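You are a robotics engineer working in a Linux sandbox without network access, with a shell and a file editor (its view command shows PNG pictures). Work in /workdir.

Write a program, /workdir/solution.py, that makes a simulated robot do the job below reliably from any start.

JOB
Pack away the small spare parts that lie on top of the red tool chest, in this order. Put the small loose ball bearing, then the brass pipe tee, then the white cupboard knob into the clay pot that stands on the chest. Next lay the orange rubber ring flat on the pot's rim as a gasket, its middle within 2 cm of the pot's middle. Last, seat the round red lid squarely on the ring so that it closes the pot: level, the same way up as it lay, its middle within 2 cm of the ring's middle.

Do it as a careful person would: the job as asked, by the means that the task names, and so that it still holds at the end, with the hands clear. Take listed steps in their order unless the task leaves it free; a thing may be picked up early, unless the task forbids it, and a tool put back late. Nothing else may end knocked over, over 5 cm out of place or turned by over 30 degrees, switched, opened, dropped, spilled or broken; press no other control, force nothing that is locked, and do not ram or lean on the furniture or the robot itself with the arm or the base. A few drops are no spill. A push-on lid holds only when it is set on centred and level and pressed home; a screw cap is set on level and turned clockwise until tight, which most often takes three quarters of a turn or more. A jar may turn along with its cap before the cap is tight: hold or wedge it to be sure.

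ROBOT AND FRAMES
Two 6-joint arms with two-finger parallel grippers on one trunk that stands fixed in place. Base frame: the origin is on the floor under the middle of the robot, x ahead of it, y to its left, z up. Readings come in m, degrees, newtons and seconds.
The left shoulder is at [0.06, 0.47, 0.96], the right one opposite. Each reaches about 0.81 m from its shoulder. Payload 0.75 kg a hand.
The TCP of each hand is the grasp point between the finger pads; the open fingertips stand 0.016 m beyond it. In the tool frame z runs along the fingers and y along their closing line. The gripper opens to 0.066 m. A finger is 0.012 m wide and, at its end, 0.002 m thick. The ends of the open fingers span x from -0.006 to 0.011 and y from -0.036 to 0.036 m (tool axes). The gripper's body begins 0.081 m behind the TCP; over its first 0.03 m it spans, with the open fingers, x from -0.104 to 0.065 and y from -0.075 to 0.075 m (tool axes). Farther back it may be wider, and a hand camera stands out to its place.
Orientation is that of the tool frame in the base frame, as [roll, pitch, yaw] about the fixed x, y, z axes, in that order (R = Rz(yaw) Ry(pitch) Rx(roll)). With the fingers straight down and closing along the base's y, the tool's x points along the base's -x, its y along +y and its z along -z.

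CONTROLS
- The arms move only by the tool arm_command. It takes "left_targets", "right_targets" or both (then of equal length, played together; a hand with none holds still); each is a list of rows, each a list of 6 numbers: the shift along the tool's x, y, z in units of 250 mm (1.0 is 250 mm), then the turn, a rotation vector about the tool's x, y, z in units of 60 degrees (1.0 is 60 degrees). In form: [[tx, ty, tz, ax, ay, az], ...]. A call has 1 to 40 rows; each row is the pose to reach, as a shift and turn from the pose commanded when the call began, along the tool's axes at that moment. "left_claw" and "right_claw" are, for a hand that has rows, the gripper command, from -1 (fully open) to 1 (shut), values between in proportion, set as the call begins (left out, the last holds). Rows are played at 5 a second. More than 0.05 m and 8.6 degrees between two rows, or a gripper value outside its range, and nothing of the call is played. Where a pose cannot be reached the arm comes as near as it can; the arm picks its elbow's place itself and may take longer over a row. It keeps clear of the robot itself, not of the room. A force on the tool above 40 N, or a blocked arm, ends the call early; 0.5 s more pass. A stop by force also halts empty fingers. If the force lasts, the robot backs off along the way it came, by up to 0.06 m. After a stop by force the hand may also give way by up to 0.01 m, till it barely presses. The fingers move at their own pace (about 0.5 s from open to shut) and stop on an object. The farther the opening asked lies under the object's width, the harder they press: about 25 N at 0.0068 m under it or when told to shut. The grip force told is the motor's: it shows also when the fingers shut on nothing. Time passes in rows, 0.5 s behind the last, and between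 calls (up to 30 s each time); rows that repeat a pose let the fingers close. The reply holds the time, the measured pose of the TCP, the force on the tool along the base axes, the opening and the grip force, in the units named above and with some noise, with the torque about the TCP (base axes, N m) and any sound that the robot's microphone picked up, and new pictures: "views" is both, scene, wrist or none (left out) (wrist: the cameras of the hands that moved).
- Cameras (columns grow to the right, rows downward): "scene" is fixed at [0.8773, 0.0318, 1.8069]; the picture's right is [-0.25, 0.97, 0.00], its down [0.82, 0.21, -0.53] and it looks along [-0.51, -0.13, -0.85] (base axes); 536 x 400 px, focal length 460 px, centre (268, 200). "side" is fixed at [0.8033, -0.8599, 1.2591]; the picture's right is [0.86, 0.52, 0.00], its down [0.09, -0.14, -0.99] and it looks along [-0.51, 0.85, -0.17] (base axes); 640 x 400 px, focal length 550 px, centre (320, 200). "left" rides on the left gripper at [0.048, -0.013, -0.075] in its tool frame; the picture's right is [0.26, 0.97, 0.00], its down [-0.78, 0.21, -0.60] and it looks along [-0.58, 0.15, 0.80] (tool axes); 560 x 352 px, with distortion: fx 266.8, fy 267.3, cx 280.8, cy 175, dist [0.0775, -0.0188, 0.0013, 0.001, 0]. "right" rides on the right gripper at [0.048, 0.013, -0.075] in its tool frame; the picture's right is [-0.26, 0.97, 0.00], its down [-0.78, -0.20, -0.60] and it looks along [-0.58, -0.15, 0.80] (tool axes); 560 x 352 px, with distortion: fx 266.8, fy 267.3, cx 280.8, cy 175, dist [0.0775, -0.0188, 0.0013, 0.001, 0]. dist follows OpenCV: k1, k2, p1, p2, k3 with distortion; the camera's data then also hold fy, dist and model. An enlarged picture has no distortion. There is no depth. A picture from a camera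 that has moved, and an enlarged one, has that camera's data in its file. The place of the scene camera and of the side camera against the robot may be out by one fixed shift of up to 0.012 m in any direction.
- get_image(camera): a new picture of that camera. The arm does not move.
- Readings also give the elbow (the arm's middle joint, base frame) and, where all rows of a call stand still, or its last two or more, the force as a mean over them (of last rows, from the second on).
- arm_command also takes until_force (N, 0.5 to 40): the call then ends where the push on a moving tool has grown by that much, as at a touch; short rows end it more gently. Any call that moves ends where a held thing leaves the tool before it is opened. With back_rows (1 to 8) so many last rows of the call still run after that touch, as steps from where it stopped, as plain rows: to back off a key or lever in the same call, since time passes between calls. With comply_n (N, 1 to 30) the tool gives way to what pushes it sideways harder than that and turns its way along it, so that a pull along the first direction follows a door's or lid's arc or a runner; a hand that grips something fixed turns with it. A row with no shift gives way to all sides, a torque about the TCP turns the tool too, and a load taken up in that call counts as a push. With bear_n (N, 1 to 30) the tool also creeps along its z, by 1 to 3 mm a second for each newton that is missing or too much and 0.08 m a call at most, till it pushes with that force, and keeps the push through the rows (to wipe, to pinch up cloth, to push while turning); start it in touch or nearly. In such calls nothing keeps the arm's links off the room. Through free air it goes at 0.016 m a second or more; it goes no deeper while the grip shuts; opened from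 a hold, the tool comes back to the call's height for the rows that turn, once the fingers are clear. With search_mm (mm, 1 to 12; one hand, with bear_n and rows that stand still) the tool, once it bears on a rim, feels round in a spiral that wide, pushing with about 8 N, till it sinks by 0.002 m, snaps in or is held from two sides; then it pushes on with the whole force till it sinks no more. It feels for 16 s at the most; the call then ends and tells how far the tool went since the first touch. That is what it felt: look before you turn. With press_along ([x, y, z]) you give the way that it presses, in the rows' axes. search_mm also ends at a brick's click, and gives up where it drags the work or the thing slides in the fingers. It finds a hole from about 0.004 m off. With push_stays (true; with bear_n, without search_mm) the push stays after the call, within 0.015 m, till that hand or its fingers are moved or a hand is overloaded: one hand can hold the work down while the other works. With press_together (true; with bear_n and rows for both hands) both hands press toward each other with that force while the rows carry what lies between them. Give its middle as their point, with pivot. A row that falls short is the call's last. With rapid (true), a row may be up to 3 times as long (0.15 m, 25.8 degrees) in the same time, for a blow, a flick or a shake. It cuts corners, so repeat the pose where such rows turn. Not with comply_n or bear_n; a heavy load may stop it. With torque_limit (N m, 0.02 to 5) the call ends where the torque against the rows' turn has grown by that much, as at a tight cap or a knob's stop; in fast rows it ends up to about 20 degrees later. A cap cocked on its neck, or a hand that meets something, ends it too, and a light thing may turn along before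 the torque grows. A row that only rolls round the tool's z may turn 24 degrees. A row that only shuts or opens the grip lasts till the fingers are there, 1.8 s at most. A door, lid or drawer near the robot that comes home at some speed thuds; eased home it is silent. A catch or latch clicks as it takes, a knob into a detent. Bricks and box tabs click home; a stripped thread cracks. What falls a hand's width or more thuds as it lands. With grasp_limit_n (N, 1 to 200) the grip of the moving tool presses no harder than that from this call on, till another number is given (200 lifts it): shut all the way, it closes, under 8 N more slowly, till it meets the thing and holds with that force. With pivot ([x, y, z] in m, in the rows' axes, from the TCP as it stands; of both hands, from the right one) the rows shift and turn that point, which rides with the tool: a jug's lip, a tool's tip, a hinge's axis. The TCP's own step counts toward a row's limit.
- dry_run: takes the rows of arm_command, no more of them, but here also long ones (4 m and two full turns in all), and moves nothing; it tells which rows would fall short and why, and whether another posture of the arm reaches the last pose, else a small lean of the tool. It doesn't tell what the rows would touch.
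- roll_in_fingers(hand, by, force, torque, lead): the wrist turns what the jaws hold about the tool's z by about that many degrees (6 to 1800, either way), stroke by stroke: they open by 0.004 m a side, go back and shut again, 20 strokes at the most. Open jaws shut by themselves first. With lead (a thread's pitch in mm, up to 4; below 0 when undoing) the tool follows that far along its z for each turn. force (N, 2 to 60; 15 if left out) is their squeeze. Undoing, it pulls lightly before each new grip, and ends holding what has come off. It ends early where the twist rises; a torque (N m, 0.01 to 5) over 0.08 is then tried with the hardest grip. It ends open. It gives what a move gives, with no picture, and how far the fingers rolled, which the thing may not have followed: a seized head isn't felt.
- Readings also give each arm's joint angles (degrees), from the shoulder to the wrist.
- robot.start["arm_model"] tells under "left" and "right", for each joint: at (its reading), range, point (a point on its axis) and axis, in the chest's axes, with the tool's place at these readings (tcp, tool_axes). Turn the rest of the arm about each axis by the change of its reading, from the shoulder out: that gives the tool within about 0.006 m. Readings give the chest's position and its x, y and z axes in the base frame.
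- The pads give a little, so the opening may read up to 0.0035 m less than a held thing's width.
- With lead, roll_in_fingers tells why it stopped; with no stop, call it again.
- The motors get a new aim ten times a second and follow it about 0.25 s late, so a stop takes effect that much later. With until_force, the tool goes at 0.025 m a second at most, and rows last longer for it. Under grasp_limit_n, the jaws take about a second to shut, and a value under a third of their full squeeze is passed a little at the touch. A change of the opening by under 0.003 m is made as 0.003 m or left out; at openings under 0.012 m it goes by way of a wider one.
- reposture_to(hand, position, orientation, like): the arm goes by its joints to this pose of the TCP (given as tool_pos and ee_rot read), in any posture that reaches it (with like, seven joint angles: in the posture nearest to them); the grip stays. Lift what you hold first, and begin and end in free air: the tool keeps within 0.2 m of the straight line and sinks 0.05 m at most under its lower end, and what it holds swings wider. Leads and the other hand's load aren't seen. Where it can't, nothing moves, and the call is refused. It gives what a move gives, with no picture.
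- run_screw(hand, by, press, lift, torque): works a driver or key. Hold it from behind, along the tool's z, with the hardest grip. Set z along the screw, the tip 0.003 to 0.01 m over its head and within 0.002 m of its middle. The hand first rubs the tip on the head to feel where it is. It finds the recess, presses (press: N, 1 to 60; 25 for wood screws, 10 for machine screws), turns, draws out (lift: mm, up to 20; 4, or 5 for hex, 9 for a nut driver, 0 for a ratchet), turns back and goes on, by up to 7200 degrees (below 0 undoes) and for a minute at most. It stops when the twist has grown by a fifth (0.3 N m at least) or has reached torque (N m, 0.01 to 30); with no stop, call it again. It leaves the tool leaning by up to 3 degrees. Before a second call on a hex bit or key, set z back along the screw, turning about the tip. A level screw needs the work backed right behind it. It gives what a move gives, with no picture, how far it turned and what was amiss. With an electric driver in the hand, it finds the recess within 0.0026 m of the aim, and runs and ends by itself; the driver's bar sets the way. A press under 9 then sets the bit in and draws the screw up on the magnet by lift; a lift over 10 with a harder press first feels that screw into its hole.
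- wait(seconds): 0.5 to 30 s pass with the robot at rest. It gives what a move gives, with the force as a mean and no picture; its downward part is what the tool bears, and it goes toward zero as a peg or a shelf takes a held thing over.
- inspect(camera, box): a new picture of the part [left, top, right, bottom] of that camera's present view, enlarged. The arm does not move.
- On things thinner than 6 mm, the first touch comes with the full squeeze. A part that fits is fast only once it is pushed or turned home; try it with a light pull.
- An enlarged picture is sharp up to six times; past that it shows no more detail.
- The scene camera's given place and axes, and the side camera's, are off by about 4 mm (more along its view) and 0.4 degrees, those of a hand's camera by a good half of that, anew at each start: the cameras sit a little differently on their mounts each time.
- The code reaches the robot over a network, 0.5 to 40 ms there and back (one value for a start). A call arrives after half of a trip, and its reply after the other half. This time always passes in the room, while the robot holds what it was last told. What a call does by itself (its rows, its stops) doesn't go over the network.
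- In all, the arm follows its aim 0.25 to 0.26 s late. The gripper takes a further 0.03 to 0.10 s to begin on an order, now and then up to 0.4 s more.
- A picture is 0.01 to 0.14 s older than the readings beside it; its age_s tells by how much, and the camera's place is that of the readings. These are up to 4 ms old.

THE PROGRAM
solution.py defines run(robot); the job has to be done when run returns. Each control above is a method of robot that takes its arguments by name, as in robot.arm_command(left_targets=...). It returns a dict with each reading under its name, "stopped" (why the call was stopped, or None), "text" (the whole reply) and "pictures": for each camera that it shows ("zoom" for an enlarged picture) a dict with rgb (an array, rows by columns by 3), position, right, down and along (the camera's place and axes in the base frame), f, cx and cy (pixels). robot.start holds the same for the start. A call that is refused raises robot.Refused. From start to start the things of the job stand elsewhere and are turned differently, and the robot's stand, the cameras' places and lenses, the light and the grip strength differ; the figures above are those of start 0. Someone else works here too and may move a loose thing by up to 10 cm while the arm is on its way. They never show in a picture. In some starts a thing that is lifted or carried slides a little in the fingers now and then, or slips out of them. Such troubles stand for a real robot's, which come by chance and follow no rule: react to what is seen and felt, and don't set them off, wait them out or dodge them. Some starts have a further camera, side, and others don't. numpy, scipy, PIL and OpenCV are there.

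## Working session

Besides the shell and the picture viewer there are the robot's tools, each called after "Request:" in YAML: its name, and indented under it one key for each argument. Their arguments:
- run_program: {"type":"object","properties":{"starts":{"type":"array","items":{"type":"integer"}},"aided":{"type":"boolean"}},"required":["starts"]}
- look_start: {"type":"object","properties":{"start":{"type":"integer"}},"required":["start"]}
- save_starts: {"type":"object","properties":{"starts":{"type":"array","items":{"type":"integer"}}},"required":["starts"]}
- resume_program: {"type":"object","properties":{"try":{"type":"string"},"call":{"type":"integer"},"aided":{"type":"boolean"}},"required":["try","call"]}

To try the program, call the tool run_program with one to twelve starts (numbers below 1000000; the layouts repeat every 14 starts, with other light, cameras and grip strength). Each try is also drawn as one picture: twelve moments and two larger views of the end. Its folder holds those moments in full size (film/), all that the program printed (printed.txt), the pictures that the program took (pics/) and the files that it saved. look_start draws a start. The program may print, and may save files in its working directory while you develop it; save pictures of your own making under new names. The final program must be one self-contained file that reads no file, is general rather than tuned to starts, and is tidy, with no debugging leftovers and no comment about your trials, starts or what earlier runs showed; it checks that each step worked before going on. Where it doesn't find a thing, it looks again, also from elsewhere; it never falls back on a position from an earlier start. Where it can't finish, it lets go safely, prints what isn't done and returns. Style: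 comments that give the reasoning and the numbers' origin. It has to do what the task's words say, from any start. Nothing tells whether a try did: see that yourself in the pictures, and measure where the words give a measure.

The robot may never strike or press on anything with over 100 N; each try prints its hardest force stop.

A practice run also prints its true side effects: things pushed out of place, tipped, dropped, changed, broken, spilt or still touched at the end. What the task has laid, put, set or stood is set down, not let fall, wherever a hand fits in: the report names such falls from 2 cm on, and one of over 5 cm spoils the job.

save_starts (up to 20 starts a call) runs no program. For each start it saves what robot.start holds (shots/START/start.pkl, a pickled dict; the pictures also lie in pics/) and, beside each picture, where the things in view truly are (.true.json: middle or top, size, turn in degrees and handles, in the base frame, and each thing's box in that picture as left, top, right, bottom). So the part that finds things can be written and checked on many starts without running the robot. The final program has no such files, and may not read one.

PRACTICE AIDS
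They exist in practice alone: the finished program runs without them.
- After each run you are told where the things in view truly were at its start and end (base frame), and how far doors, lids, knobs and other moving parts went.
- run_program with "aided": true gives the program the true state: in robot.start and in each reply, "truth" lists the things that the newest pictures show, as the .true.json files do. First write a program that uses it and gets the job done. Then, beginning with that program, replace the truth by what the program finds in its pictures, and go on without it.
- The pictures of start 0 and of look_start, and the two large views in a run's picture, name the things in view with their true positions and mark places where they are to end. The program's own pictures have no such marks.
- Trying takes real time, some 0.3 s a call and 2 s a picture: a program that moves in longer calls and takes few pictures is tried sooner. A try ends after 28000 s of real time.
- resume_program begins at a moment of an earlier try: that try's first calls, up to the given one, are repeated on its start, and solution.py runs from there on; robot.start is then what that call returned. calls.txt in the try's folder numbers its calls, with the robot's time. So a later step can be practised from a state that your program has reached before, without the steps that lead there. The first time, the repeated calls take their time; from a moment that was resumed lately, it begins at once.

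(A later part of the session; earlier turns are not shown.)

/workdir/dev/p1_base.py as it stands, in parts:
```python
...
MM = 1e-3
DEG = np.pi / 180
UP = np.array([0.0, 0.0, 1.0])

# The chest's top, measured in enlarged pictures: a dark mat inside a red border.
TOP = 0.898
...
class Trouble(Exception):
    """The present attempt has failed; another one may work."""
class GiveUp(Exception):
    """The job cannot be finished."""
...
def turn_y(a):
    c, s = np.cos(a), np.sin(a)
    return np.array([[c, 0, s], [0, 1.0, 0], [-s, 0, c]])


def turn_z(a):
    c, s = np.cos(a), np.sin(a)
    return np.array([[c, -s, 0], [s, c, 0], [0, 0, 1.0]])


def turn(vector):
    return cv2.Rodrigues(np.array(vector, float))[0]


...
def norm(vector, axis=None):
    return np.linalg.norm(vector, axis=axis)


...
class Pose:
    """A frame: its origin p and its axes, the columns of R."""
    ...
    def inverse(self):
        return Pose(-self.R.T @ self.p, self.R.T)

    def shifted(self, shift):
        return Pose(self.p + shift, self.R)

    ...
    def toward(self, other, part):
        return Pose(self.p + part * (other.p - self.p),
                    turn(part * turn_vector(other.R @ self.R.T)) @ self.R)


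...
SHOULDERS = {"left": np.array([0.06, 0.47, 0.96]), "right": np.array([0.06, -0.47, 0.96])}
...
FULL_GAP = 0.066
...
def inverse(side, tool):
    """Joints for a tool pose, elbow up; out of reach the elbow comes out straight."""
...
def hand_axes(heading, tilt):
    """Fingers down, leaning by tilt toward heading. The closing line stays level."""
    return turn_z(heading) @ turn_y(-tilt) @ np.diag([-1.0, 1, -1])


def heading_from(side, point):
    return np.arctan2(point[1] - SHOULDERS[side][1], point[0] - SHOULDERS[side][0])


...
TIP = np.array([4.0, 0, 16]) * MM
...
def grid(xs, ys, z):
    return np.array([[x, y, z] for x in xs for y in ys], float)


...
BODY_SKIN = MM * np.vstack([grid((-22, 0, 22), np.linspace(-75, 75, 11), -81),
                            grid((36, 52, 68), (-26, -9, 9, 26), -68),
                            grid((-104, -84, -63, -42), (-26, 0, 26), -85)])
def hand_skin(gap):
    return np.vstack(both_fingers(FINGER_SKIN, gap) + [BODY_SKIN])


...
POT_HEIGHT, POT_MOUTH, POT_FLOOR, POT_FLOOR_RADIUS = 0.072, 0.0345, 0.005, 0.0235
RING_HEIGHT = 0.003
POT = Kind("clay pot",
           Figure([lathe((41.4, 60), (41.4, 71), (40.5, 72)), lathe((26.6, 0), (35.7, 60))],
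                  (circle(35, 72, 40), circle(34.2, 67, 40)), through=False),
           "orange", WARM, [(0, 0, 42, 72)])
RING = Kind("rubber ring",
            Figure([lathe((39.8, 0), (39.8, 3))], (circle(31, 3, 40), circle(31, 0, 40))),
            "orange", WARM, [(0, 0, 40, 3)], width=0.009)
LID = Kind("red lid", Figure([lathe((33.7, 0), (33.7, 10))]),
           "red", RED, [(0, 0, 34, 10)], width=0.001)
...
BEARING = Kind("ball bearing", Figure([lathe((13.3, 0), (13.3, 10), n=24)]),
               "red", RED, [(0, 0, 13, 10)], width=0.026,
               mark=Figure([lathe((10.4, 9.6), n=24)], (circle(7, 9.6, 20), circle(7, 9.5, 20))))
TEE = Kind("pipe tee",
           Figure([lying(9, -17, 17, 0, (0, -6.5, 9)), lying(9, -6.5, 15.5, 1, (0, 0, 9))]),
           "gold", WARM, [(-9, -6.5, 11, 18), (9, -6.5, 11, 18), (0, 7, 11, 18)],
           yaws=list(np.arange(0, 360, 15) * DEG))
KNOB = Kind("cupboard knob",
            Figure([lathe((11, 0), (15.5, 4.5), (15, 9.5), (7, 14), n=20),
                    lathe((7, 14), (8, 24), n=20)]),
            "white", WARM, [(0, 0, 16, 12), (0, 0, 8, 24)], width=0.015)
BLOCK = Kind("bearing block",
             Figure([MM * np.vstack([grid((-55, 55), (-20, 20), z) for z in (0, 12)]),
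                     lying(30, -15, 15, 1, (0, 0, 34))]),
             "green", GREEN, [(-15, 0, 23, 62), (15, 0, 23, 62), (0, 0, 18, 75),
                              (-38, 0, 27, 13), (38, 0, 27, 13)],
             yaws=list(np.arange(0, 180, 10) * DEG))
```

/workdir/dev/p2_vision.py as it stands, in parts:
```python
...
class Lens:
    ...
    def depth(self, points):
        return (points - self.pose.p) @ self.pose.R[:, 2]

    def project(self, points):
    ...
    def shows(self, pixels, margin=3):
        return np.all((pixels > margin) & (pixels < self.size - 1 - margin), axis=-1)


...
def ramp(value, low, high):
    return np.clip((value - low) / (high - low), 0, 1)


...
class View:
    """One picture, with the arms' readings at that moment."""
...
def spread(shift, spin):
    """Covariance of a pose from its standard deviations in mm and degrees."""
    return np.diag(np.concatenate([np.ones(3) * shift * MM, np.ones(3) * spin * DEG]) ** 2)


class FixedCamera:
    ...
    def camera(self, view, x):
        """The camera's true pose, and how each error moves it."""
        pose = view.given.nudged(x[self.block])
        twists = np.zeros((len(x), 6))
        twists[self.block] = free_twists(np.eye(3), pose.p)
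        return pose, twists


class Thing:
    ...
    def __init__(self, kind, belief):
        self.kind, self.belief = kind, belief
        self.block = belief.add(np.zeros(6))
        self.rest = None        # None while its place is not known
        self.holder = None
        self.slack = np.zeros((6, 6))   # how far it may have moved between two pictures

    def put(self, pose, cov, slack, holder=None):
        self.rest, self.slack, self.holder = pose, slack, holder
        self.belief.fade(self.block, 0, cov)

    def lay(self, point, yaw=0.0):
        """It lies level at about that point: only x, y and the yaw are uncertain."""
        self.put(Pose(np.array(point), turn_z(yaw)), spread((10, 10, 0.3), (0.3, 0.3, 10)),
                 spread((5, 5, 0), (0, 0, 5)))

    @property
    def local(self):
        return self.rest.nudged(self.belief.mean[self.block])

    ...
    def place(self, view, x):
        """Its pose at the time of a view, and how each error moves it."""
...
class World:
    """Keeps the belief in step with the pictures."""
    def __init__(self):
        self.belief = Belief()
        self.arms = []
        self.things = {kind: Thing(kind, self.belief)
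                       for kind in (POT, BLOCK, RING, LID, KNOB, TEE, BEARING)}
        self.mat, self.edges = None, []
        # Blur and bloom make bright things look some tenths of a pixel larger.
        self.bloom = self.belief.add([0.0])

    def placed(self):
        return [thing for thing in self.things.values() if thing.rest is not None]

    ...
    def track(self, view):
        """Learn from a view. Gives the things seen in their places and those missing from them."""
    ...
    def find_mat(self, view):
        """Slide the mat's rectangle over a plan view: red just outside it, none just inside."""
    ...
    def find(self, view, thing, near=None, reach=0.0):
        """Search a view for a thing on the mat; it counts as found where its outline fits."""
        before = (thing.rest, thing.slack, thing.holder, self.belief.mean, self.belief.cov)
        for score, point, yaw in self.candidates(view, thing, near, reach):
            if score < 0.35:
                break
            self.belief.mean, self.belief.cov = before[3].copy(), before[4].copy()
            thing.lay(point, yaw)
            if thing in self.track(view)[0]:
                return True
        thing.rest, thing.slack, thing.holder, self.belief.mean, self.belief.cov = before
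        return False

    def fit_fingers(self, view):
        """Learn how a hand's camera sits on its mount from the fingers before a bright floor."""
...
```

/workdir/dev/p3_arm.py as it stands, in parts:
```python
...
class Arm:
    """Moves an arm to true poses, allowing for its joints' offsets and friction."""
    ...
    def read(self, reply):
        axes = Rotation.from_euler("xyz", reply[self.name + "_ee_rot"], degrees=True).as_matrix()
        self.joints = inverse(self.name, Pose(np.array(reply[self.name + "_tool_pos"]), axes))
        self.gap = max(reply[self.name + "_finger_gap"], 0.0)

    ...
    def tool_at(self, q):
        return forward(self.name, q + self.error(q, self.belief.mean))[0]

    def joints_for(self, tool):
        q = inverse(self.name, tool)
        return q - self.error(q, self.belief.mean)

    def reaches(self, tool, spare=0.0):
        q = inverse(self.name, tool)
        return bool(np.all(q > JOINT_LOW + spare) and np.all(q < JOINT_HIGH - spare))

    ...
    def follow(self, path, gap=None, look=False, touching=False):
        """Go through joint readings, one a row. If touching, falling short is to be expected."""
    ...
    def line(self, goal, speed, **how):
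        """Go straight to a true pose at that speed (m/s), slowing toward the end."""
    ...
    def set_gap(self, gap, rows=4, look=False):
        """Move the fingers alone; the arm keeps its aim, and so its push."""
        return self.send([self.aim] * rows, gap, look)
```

```bash
cd /workdir; cat > dev/p4_plan.py <<'E'


# ---------------------------------------------------------------- planning

# The fingertips travel this high: the closed pot is 85 mm tall, and a part hangs 16 mm lower.
CRUISE = TOP + 0.12
ROUND = np.arange(0, 360, 10) * DEG


def tips_at(point, axes):
    return Pose(point - axes @ TIP, axes)


def strain(arm, tool):
    """A cost for a pose: twisted wrists and a stretched elbow follow their commands worst."""
    if not arm.reaches(tool, spare=3 * DEG):
        return np.inf
    q = inverse(arm.name, tool) / DEG
    return abs(q[3]) / 40 + abs(q[5]) / 90 + ramp(q[2], 40, 20)


def drawn_back(arm, tool, distance):
    """The pose that far back along the fingers, and nearer the shoulder where reach asks it."""
    pose = tool.shifted(-distance * tool.R[:, 2])
    inward = -turn_z(heading_from(arm.name, pose.p))[:, 0]
    for _ in range(25):
        if arm.reaches(pose):
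            break
        pose = pose.shifted(0.004 * inward)
    return pose


def hover(arm, tool):
    """The pose at cruising height from which the fingers point at their goal."""
    return drawn_back(arm, tool, max(CRUISE - tool(TIP)[2], 0) / max(-tool.R[2, 2], 0.5))


def posts_of(things):
    """Rows of x, y, radius and top."""
    rows = [[*thing.pose(MM * np.array([x, y, 0.0]))[:2], MM * radius, thing.pose.p[2] + MM * top]
            for thing in things for x, y, radius, top in thing.kind.posts]
    return np.array(rows + [[0, 0, 0, 0]])


def clearance(points, posts):
    beside = norm(points[:, None, :2] - posts[:, :2], 2) - posts[:, 2]
    return np.maximum(beside, points[:, None, 2] - posts[:, 3]).min()


@dataclass
class Hold:
    """A way to take a thing, in its frame: the hand's heading and the fingertips' lowest point."""
    heading: float
    point: np.ndarray
    width: float
    cost: float = 0.0

    def tool(self, tilt):
        # A leaning fingertip (10 mm wide) leads with its corner.
        corner = np.array([5 * MM * np.clip(tilt / (25 * DEG), -1, 1), 0, 0])
        axes = hand_axes(self.heading, tilt)
        along = corner if self.width < 0.012 else np.zeros(3)
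        point = self.point * MM - axes @ along * [1, 1, 0] - axes[2] @ corner * UP
        return tips_at(point, axes)


def holds(kind):
    """Narrow holds let the fingers reach deepest into the pot. Ring and lid are wider than the
    hand opens and are taken by their walls; for the ring the tips bear lightly on the mat."""
    if kind is TEE:
        return ([Hold(a * DEG, np.array([0, 10.5, 3.5]), 0.018) for a in (90, -90)]
                + [Hold(a * DEG, np.array([0, 0, 3.5]), 0.031, 2.0) for a in (0, 180)])
    if kind in (RING, LID):
        radius, height = (35.5, -3.0) if kind is RING else (33.0, 1.5)
        return [Hold(a, turn_z(a) @ [0, side * radius, height], kind.width)
                for a in ROUND for side in (-1, 1)]
    return [Hold(a, np.array([0, 0, 3.0 if kind is BEARING else 15.5]), kind.width) for a in ROUND]


@dataclass
class Grip:
    arm: Arm
    local: Pose     # the tool in the thing's frame
    width: float

    @property
    def opening(self):
        """8 mm to spare on either side."""
        return self.width + 0.016


def plan_grip(arms, thing, obstacles, onward):
    """The cheapest grip that is within reach and clear of the obstacles, or None.
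    onward(grip, tilt) is the cost of what is to follow it."""
    pose, posts = thing.pose, posts_of(obstacles)
    options = []
    for arm in arms:
        for hold in holds(thing.kind):
            for tilt in np.arange(-24 if thing.kind is TEE else 0, 49, 4) * DEG:
                grip = Grip(arm, hold.tool(tilt), hold.width)
                cost = hold.cost + abs(tilt) / (10 * DEG) + strain(arm, pose * grip.local)
                if cost < np.inf:
                    options.append((cost, grip, tilt))
    best = (np.inf, None)
    for cost, grip, tilt in sorted(options, key=lambda option: option[0]):
        if cost >= best[0]:
            break
        cost += onward(grip, tilt)
        if cost >= best[0]:
            continue
        goal, skin = pose * grip.local, hand_skin(grip.opening)
        high = hover(grip.arm, goal)
        if not (grip.arm.reaches(high) and grip.arm.reaches(goal.shifted(0.012 * UP))):
            continue
        way = [goal.toward(high, part) for part in np.linspace(0, 1, 6)]
        room = min(clearance(np.vstack([step(skin) for step in way]), posts),
                   goal(BODY_SKIN)[:, 2].min() - TOP - 0.004)
        # The camera should see the thing on the way in.
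        eye = way[2](np.array([0.048, 0, -0.075]))
        sight = clearance(np.linspace(pose.p + 0.01 * UP, eye, 12), posts)
        cost += 6 * ramp(room, 0.014, 0.002) + 3 * (sight < 0.004)
        if room > 0.002 and cost < best[0]:
            best = (cost, grip)
    return best[1]


def levelled(axes, held, centre):
    """The tool's pose near those axes that has the held thing level with its foot at centre."""
    axis = np.cross(axes @ held.R[:, 2], UP)
    axes = turn(axis * np.arcsin(min(norm(axis), 1)) / (norm(axis) + 1e-9)) @ axes
    return Pose(centre - axes @ held.p, axes)


def plan_level(arm, held, centre):
    """The easiest tool pose that lays a held thing level at centre: (cost, pose)."""
    tools = [Pose(centre, turn_z(yaw)) * held.inverse() for yaw in ROUND]
    costs = [strain(arm, tool.shifted(0.012 * UP)) if arm.reaches(tool) else np.inf
             for tool in tools]
    return min(costs), tools[int(np.argmin(costs))]


def lean_to_reach(arm, point):
    """The least tilt with which the fingertips reach a point, heading straight out."""
    for tilt in np.arange(0, 46, 3) * DEG:
        if strain(arm, tips_at(point, hand_axes(heading_from(arm.name, point), tilt))) < np.inf:
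            return tilt
    return np.inf


def plan_drop(arm, load, gap, pot, lowest):
    """The tool's pose that takes a load (points in the tool's frame) deepest into the pot along
    the fingers, but no lower than lowest, with room to open to gap. None if there is none."""
    rim = pot + POT_HEIGHT * UP
    points = np.vstack([hand_skin(gap), load])
    best = (np.inf, None)
    for heading in heading_from(arm.name, pot) + np.array([0, -15, 15]) * DEG:
        for tilt in np.arange(0, 41, 4) * DEG:
            axes = hand_axes(heading, tilt)
            turned = (points - TIP) @ axes.T
            depths = np.arange(-30, 50)[:, None] * MM * axes[:, 2]
            for shift in np.arange(-16, 9, 2) * MM:
                tips = shift * turn_z(heading)[:, 0] + depths
                at = turned + tips[:, None]
                radius, z = norm(at[..., :2], 2), at[..., 2]
                wall = np.interp(z, [POT_FLOOR - POT_HEIGHT, 0], [POT_FLOOR_RADIUS, POT_MOUTH])
                # 2.5 mm is twice what the hand misses its aim by.
                hits = (z < 2.5 * MM) & (radius > wall - 2.5 * MM) & (radius < 0.046)
                bottom = rim[2] + z[:, -len(load):].min(1)
                stop = np.argmax(hits.any(1) | (bottom < lowest)) - 1
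                cost = bottom[stop] + 0.1 * MM * tilt / DEG
                if stop < 0 or tips[stop, 2] > -0.005 or cost >= best[0]:
                    continue
                tool = tips_at(rim + tips[stop], axes)
                cost += MM * strain(arm, tool)
                if cost < best[0] and arm.reaches(tool.shifted(-0.04 * axes[:, 2])):
                    best = (cost, tool)
    return best[1]
E
cat > dev/p5_job.py <<'E'


# ---------------------------------------------------------------- the job

SLOW, BRISK = 0.04, 0.12    # m/s: near things, and in free air


def parking(arm):
    """Beside the robot and out of the scene camera's way, with the floor behind the fingers."""
    side = np.sign(SHOULDERS[arm.name][1])
    return Pose(np.array([0.25, side * 0.62, 1.10]), hand_axes(side * 40 * DEG, -15 * DEG))


def spread_about(pivot, origin, shift, spin):
    """Covariance of a pose at origin that may shift, and turn about a pivot."""
    lever = np.eye(6)
    lever[:3, 3:] = np.cross(np.eye(3), origin - pivot).T
    return lever @ spread(shift, spin) @ lever.T


def tilt_of(pose):
    return np.arccos(min(pose.R[2, 2], 1))


class Job:
    def __init__(self, robot):
        self.robot, self.world = robot, World()
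        self.arms = self.world.arms = [Arm(name, robot, self.world) for name in SHOULDERS]
        self.scene = FixedCamera("scene", self.world.belief)
        self.overview = View(robot.start["pictures"]["scene"], self.scene, self.arms)
        self.things = self.world.things
        self.pot = self.things[POT]
        self.packed = []    # the things that are in or on the pot

    # ------------------------------------------------------------ looking

    def look(self):
        reply = self.robot.get_image(camera="scene")
        self.overview = View(reply["pictures"]["scene"], self.scene, self.arms)
        return self.overview

    def zoom(self, point, radius):
        """The scene camera's enlarged view of that radius round a point; None if out of view."""
        lens = self.world.lens(self.overview)
        half = radius * lens.focal[0] / lens.depth(point)
        pixel = lens.project(point)
        if not lens.shows(pixel, -0.5 * half):
            return None
        pixel = np.clip(pixel, half, lens.size - half)
        box = [int(v) for v in (*(pixel - half), *(pixel + half))]
        reply = self.robot.inspect(camera="scene", box=box)
        return View(reply["pictures"]["zoom"], self.scene, self.arms)

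    def learn(self, view):
        """Track a view and forget the places that have turned out empty."""
        if view is None:
            return set()
        seen, missing = self.world.track(view)
        for thing in missing:
            if not thing.holder:
                thing.forget()
        return seen

    def search_views(self, near):
        """Ever more laborious views of the mat, those around a point first."""
        spots = self.world.mat(grid((-0.14, 0, 0.14), (-0.24, -0.08, 0.08, 0.24), 0))
        spots = sorted(spots, key=lambda spot: norm(spot - near))
        for spot in [near] + spots[:3]:
            yield self.zoom(spot, 0.11)
        for arm in self.arms:
            self.stand_back(arm)
        yield self.look()
        for spot in spots:
            yield self.zoom(spot, 0.11)
        # What hides behind the pot shows from the robot's side.
        for spot in spots:
            arm = min(self.arms, key=lambda arm: norm(spot - SHOULDERS[arm.name]))
            if self.held_by(arm):
                continue
            axes = hand_axes(heading_from(arm.name, spot), 0)
            pose = drawn_back(arm, tips_at(spot, axes), 0.16)
            if arm.reaches(pose):
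                yield self.travel(arm, pose, FULL_GAP, look=True)

    def locate(self, needed):
        """Find whichever of the needed things, and of the other loose ones, have no place."""
        def lost():
            return [t for t in self.things.values() if t.rest is None and t not in self.packed]

        def scan(view):
            self.learn(view)
            for thing in lost():
                self.world.find(view, thing)
            return not set(needed) & set(lost())

        if scan(self.look()):
            return
        thing = next(t for t in lost() if t in needed)
        near = next(p for p in (thing.last, self.pot.last, self.world.mat.p) if p is not None)
        if not any(view and scan(view) for view in self.search_views(near)):
            raise Trouble("no view shows the " + next(t.kind.name for t in lost() if t in needed))

    def expect(self, seen, *things):
        for thing in things:
            if thing not in seen:
                if not thing.holder:
                    thing.forget()
                raise Trouble(f"the {thing.kind.name} is not seen where it was")

    # ------------------------------------------------------------ moving

    def held_by(self, arm):
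        return next((t for t in self.things.values() if t.holder is arm), None)

    def rise(self, arm):
        """Straight up for the first 12 mm, then back along the fingers to cruising height."""
        if arm.tool(TIP)[2] < CRUISE - 0.008:
            if arm.reaches(arm.tool.shifted(0.012 * UP), spare=-8 * DEG):
                arm.line(arm.tool.shifted(0.012 * UP), SLOW)
            arm.line(hover(arm, arm.tool), BRISK)

    def cruise(self, arm, goal, gap=None, look=False):
        """Go by the joints, which never leaves the reach, and lift what would dip too low."""
        self.rise(arm)
        end = arm.joints_for(goal)
        rows = int(max(norm(goal.p - arm.tool.p) / 0.03,
                       np.abs(end - arm.joints).max() / (6 * DEG))) + 2
        path = []
        for part in 0.5 - 0.5 * np.cos(np.linspace(0, np.pi, rows + 1)[1:]):
            pose = arm.tool_at(arm.joints + part * (end - arm.joints))
            dip = min(CRUISE, goal(TIP)[2]) - pose(TIP)[2]
            path.append(arm.joints_for(drawn_back(arm, pose.shifted(dip * UP), 0)
                                       if dip > 0.003 else pose))
        return arm.follow(path, gap, look)

    def stand_back(self, arm):
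        """Park; with something in the hand, stay over the mat in case it slips."""
        goal = parking(arm)
        if self.held_by(arm):
            corner = self.world.mat(np.array([-0.13, np.sign(goal.p[1]) * 0.24, CRUISE - TOP]))
            goal = tips_at(corner, hand_axes(heading_from(arm.name, corner), 0))
        if norm(goal.p - arm.tool.p) > 0.03:
            self.cruise(arm, goal)

    def travel(self, arm, goal, gap=None, look=False):
        """Only one arm is over the chest at a time."""
        for other in self.arms:
            if other is not arm:
                self.stand_back(other)
        return self.cruise(arm, goal, gap, look)

    # ------------------------------------------------------------ steps

    def prepare(self):
        for arm in self.arms:
            for tilt in (0, -12, 12):
                pose = parking(arm)
                pose = Pose(pose.p, pose.R @ turn_y(tilt * DEG))
                if self.world.fit_fingers(self.cruise(arm, pose, FULL_GAP, look=True)):
                    break
        if not any(self.world.find_mat(self.look()) for _ in range(3)):
            raise GiveUp("the chest's top is not in view")
        self.locate([self.things[kind] for kind in (POT, BEARING, TEE, KNOB, RING, LID)])

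    def seat_of(self, thing):
        """The point where the ring's or the lid's foot belongs."""
        if thing.kind is LID:
            return np.append(self.things[RING].pose.p[:2], TOP + POT_HEIGHT + RING_HEIGHT)
        return self.pot.pose.p + POT_HEIGHT * UP

    def choose_grip(self, thing):
        costs = {}

        def onward(grip, tilt):
            held = grip.local.inverse()
            key = (grip.arm, tilt, held.p[1] > 0)
            if key not in costs:
                if thing.kind in (RING, LID):
                    costs[key] = plan_level(grip.arm, held, self.seat_of(thing))[0]
                else:
                    mouth = self.pot.pose.p + (POT_HEIGHT - 0.015) * UP
                    costs[key] = lean_to_reach(grip.arm, mouth) / (6 * DEG)
            return costs[key]

        obstacles = [other for other in self.world.placed() if other is not thing]
        grip = plan_grip(self.arms, thing, obstacles, onward)
        if grip is None:
            raise Trouble(f"no arm can take the {thing.kind.name} to the pot")
        return grip

    def pick(self, thing):
        self.locate([thing, self.pot])
        grip = self.choose_grip(thing)
        arm, planned = grip.arm, thing.pose.p

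        def goal(back=0.0):
            return drawn_back(arm, thing.pose * grip.local, back)

        def check(view):
            self.expect(self.learn(view), thing)
            if norm(thing.pose.p - planned) > 0.02:
                raise Trouble(f"the {thing.kind.name} has been moved")

        check(self.travel(arm, hover(arm, goal()), FULL_GAP, look=True))
        check(arm.line(goal(0.05), BRISK, look=True))
        check(arm.line(goal(0.028), SLOW, gap=grip.opening, look=True))
        arm.line(goal(0.014), SLOW)
        arm.line(goal(), SLOW, touching=True)
        arm.set_gap(0)
        if abs(arm.gap + 0.001 - grip.width) > 0.005:
            arm.set_gap(grip.opening)
            thing.forget()
            raise Trouble(f"the fingers missed the {thing.kind.name}")
        # Closing has drawn the thing onto the hand's middle plane, and may have turned it.
        held = arm.tool.inverse() * thing.pose
        held.p[1] = grip.local.inverse().p[1]
        spin = (3, 8, 8) if thing.kind in (RING, LID) else 8
        thing.put(held, spread_about(TIP, held.p, (2, 0.7, 2), spin),
                  spread_about(TIP, held.p, (2, 0.3, 2), 5), arm)
        thing.width = grip.width
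        arm.line(arm.tool.shifted(0.012 * UP), SLOW)
        seen = self.learn(arm.line(hover(arm, arm.tool), BRISK, look=True))
        self.check_hold(thing, seen)

    def check_hold(self, thing, seen):
        """The gap tells whether a thing is still held; for the lid's thin wall, the camera."""
        arm = thing.holder
        if thing not in seen if thing.kind is LID else arm.gap < 0.3 * thing.width:
            thing.forget()
            raise Trouble(f"the {thing.kind.name} has slipped out")

    def put_in_pot(self, thing):
        arm, pot = thing.holder, self.pot
        load = thing.local(np.vstack(thing.kind.body.hulls)[::2])
        gap = max(thing.width, arm.gap) + 0.004
        # The parts already in the pot could lie on top of each other.
        lowest = TOP + POT_FLOOR + sum(t.kind.posts[-1][3] * MM for t in self.packed)
        tool = plan_drop(arm, load, gap, pot.pose.p, lowest)
        if tool is None:
            raise Trouble(f"the {arm.name} arm cannot reach into the pot")
        tool = tool.shifted(-pot.pose.p)
        # How far back along the fingers the load is 10 mm clear of the rim.
        outside = (POT_HEIGHT + 0.01 - tool(load)[:, 2].min()) / -tool.R[2, 2]

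        def goal(back=0.0):
            return tool.shifted(pot.pose.p - back * tool.R[:, 2])

        def check(view):
            seen = self.learn(view)
            self.check_hold(thing, seen)
            self.expect(seen, pot)

        check(self.travel(arm, hover(arm, goal()), look=True))
        check(arm.line(drawn_back(arm, goal(), outside), BRISK, look=True))
        check(arm.line(goal(outside / 2), SLOW, look=True))
        arm.line(goal(), SLOW, touching=True)
        self.check_hold(thing, ())
        arm.set_gap(gap)
        thing.forget()
        self.packed.append(thing)
        arm.line(goal(outside / 2), SLOW)
        self.learn(arm.line(hover(arm, goal()), BRISK, look=True))

    def put_on_pot(self, thing):
        arm = thing.holder
        cost, tool = plan_level(arm, thing.local, self.seat_of(thing))
        if cost == np.inf:
            raise Trouble(f"the {arm.name} arm cannot reach the pot's rim")

        def goal(height):
            return levelled(tool.R, thing.local, self.seat_of(thing) + height * UP)

        def check(view):
            seen = self.learn(view)
            seen |= self.learn(self.zoom(self.pot.pose.p + 0.06 * UP, 0.075))
            self.check_hold(thing, seen)
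            self.expect(seen, self.pot)

        def miss():
            return norm((thing.pose.p - self.seat_of(thing))[:2])

        check(self.travel(arm, hover(arm, goal(0.012)), look=True))
        check(arm.line(goal(0.012), BRISK, look=True))
        for _ in range(4):
            arm.line(goal(0.007), SLOW)
            check(arm.line(goal(-0.002), SLOW, look=True, touching=True))
            if miss() < 0.0015:
                break
            arm.line(arm.tool.shifted(0.008 * UP), SLOW)
        pose = thing.pose
        arm.set_gap(thing.width + 0.009)
        thing.put(Pose(pose.p, np.eye(3)), spread((2, 2, 1), (2, 2, 0)), spread((4, 4, 2), (4, 4, 0)))
        self.rise(arm)
        self.learn(arm.set_gap(FULL_GAP, look=True))
        self.learn(self.zoom(self.pot.pose.p + 0.06 * UP, 0.075))
        self.packed.append(thing)

    def pack(self, thing):
        for _ in range(4):
            try:
                if thing.holder:
                    self.locate([self.pot])
                else:
                    self.pick(thing)
                if thing.kind in (RING, LID):
                    self.put_on_pot(thing)
                else:
                    self.put_in_pot(thing)
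                return
            except (Trouble, self.robot.Refused) as trouble:
                print(f"{thing.kind.name}: {trouble}")
                if thing in self.packed:
                    return
                for arm in self.arms:
                    self.rise(arm)
        raise GiveUp(f"the {thing.kind.name} could not be put in its place")


def run(robot):
    job = Job(robot)
    try:
        job.prepare()
        for kind in (BEARING, TEE, KNOB, RING, LID):
            job.pack(job.things[kind])
    except (GiveUp, Trouble) as reason:
        print(f"Not done: {reason}")
    for arm in job.arms:
        job.stand_back(arm)
E
cat > dev/p9_log.py <<'E'


# ---- development only
import pickle as _pk, time as _time, traceback as _tb
_LOG = []
_NAMES = {'clay pot':POT,'bearing block':BLOCK,'rubber jar ring':RING,'spare jar lid':LID,'cupboard knob':KNOB,'pipe tee':TEE,'ball bearing':BEARING}
class _Rec:
    def __init__(s, rb):
        s.rb = rb; s.start = rb.start; s.Refused = rb.Refused; s.keep('start', {}, rb.start)
    def keep(s, name, k, r):
        c = dict(r); c['pictures'] = {n: dict(p, rgb=cv2.imencode('.png', p['rgb'])[1]) for n, p in r.get('pictures', {}).items()}
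        _LOG.append((name, k, c))
    def __getattr__(s, name):
        def call(**k):
            try: r = getattr(s.rb, name)(**k)
            except s.Refused as e:
                _LOG.append((name, k, str(e))); raise
            s.keep(name, k, r); return r
        return call
_run = run
def run(robot):
    t0 = _time.time()
    try: _run(_Rec(robot))
    except Exception: print(_tb.format_exc()[-700:])
    finally:
        _pk.dump(_LOG, open('log.pkl', 'wb')); print('calls', len(_LOG), 'real', round(_time.time() - t0), 'cpu', round(_time.process_time()))
E
cat > dev/build.sh <<'E'
#!/bin/sh
cd /workdir
cat dev/p1_base.py dev/p2_vision.py dev/p3_arm.py dev/p4_plan.py dev/p5_job.py > solution.py
[ "$1" = final ] || cat dev/p9_log.py >> solution.py
python3 -m py_compile solution.py
E
chmod +x dev/build.sh
python3 - <<'E'
import re
p='/workdir/dev/p2_vision.py'; s=open(p).read()
s=s.replace("""        self.rest = None        # None while its place is not known
        self.holder = None
""","""        self.rest = None        # None while its place is not known
        self.last = None        # the spot on the mat where it was last known
        self.holder, self.width = None, 0.0
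""")
s=s.replace("""        self.put(Pose(np.array(point), turn_z(yaw)), spread((10, 10, 0.3), (0.3, 0.3, 10)),
                 spread((5, 5, 0), (0, 0, 5)))
""","""        spin = 10 * (len(self.kind.yaws) > 1)
        self.last = np.array(point)
        self.put(Pose(self.last, turn_z(yaw)), spread((10, 10, 0.3), (0.3, 0.3, spin)),
                 spread((5, 5, 0), (0, 0, spin / 2)))

    def forget(self):
        if self.rest is not None:
            self.last = np.append(self.pose.p[:2], TOP)
        self.rest = self.holder = None
""")
s=s.replace("for kind in (POT, BLOCK, RING, LID, KNOB, TEE, BEARING)}","for kind in (RING, POT, BLOCK, LID, KNOB, TEE, BEARING)}")
s=s.replace("""        before = (thing.rest, thing.slack, thing.holder, self.belief.mean, self.belief.cov)
""","""        last, mean, cov = thing.last, self.belief.mean, self.belief.cov
""").replace("before[3].copy(), before[4].copy()","mean.copy(), cov.copy()").replace("""        thing.rest, thing.slack, thing.holder, self.belief.mean, self.belief.cov = before
""","""        thing.rest, thing.last, self.belief.mean, self.belief.cov = None, last, mean, cov
""")
open(p,'w').write(s)
E
dev/build.sh
```

```text
(no output)
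```

Request:
run_program:
  starts: [0]
  aided: true

```text
start 0: the program ran to its end; ended at 139 s after 76 calls; force stops 1, the hardest at 40 N; side effects: none; picture: runs/006_start0/film.png
truly, at the start (base frame, m): ball bearing middle [0.389, -0.045, 0.903], turned 64.0 degrees; clay pot middle [0.487, 0.092, 0.934], turned -60.0 degrees; pipe tee middle [0.454, -0.007, 0.907], turned -172.0 degrees; cupboard knob middle [0.314, 0.015, 0.91], turned 145.0 degrees; rubber jar ring middle [0.588, 0.208, 0.899], turned 11.0 degrees; spare jar lid middle [0.331, 0.094, 0.903], turned 25.0 degrees; tool chest spanners drawer middle [0.453, 0.07, 0.817], slid to 0.0 (shut 0.0, open 0.304); bearing block middle [0.417, -0.17, 0.935], turned -98.0 degrees
truly, at the end (base frame, m): ball bearing middle [0.487, 0.092, 0.909], turned 88.0 degrees; clay pot middle [0.487, 0.092, 0.934], turned -59.0 degrees; pipe tee middle [0.484, 0.093, 0.923], turned 119.0 degrees; cupboard knob middle [0.315, 0.016, 0.91], turned 149.0 degrees; rubber jar ring middle [0.588, 0.208, 0.899], turned 11.0 degrees; spare jar lid middle [0.396, 0.165, 0.903], turned 25.0 degrees
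truly, parts that move: tool chest spanners drawer slides from 0 (shut) to 304 (open) mm: 0 at the start, 0 to 0 on the way, 0 at the end; tool chest sockets drawer slides from 0 (shut) to 304 (open) mm: 0 at the start, 0 to 0 on the way, 0 at the end; tool chest drivers drawer slides from 0 (shut) to 304 (open) mm: 0 at the start, 0 to 0 on the way, 0 at the end; tool chest pliers drawer slides from 0 (shut) to 304 (open) mm: 0 at the start, 0 to 0 on the way, 0 at the end; tool chest clamps drawer slides from 0 (shut) to 304 (open) mm: 0 at the start, 0 to 0 on the way, 0 at the end
pipe tee: the left arm was stopped: stopped in row 5 (left hand): the force on the tool passed its limit at 40 N (the readings are from after the stop); the commanded pose is now the measured one
cupboard knob: the fingers missed the cupboard knob
cupboard knob: the left arm was stopped: stopped in row 3 (left hand): the held thing left the tool; the commanded pose is now the measured one
cupboard knob: the cupboard knob has slipped out
cupboard knob: the fingers missed the cupboard knob
Not done: the cupboard knob could not be put in its place
calls 77 real 236 cpu 14
```

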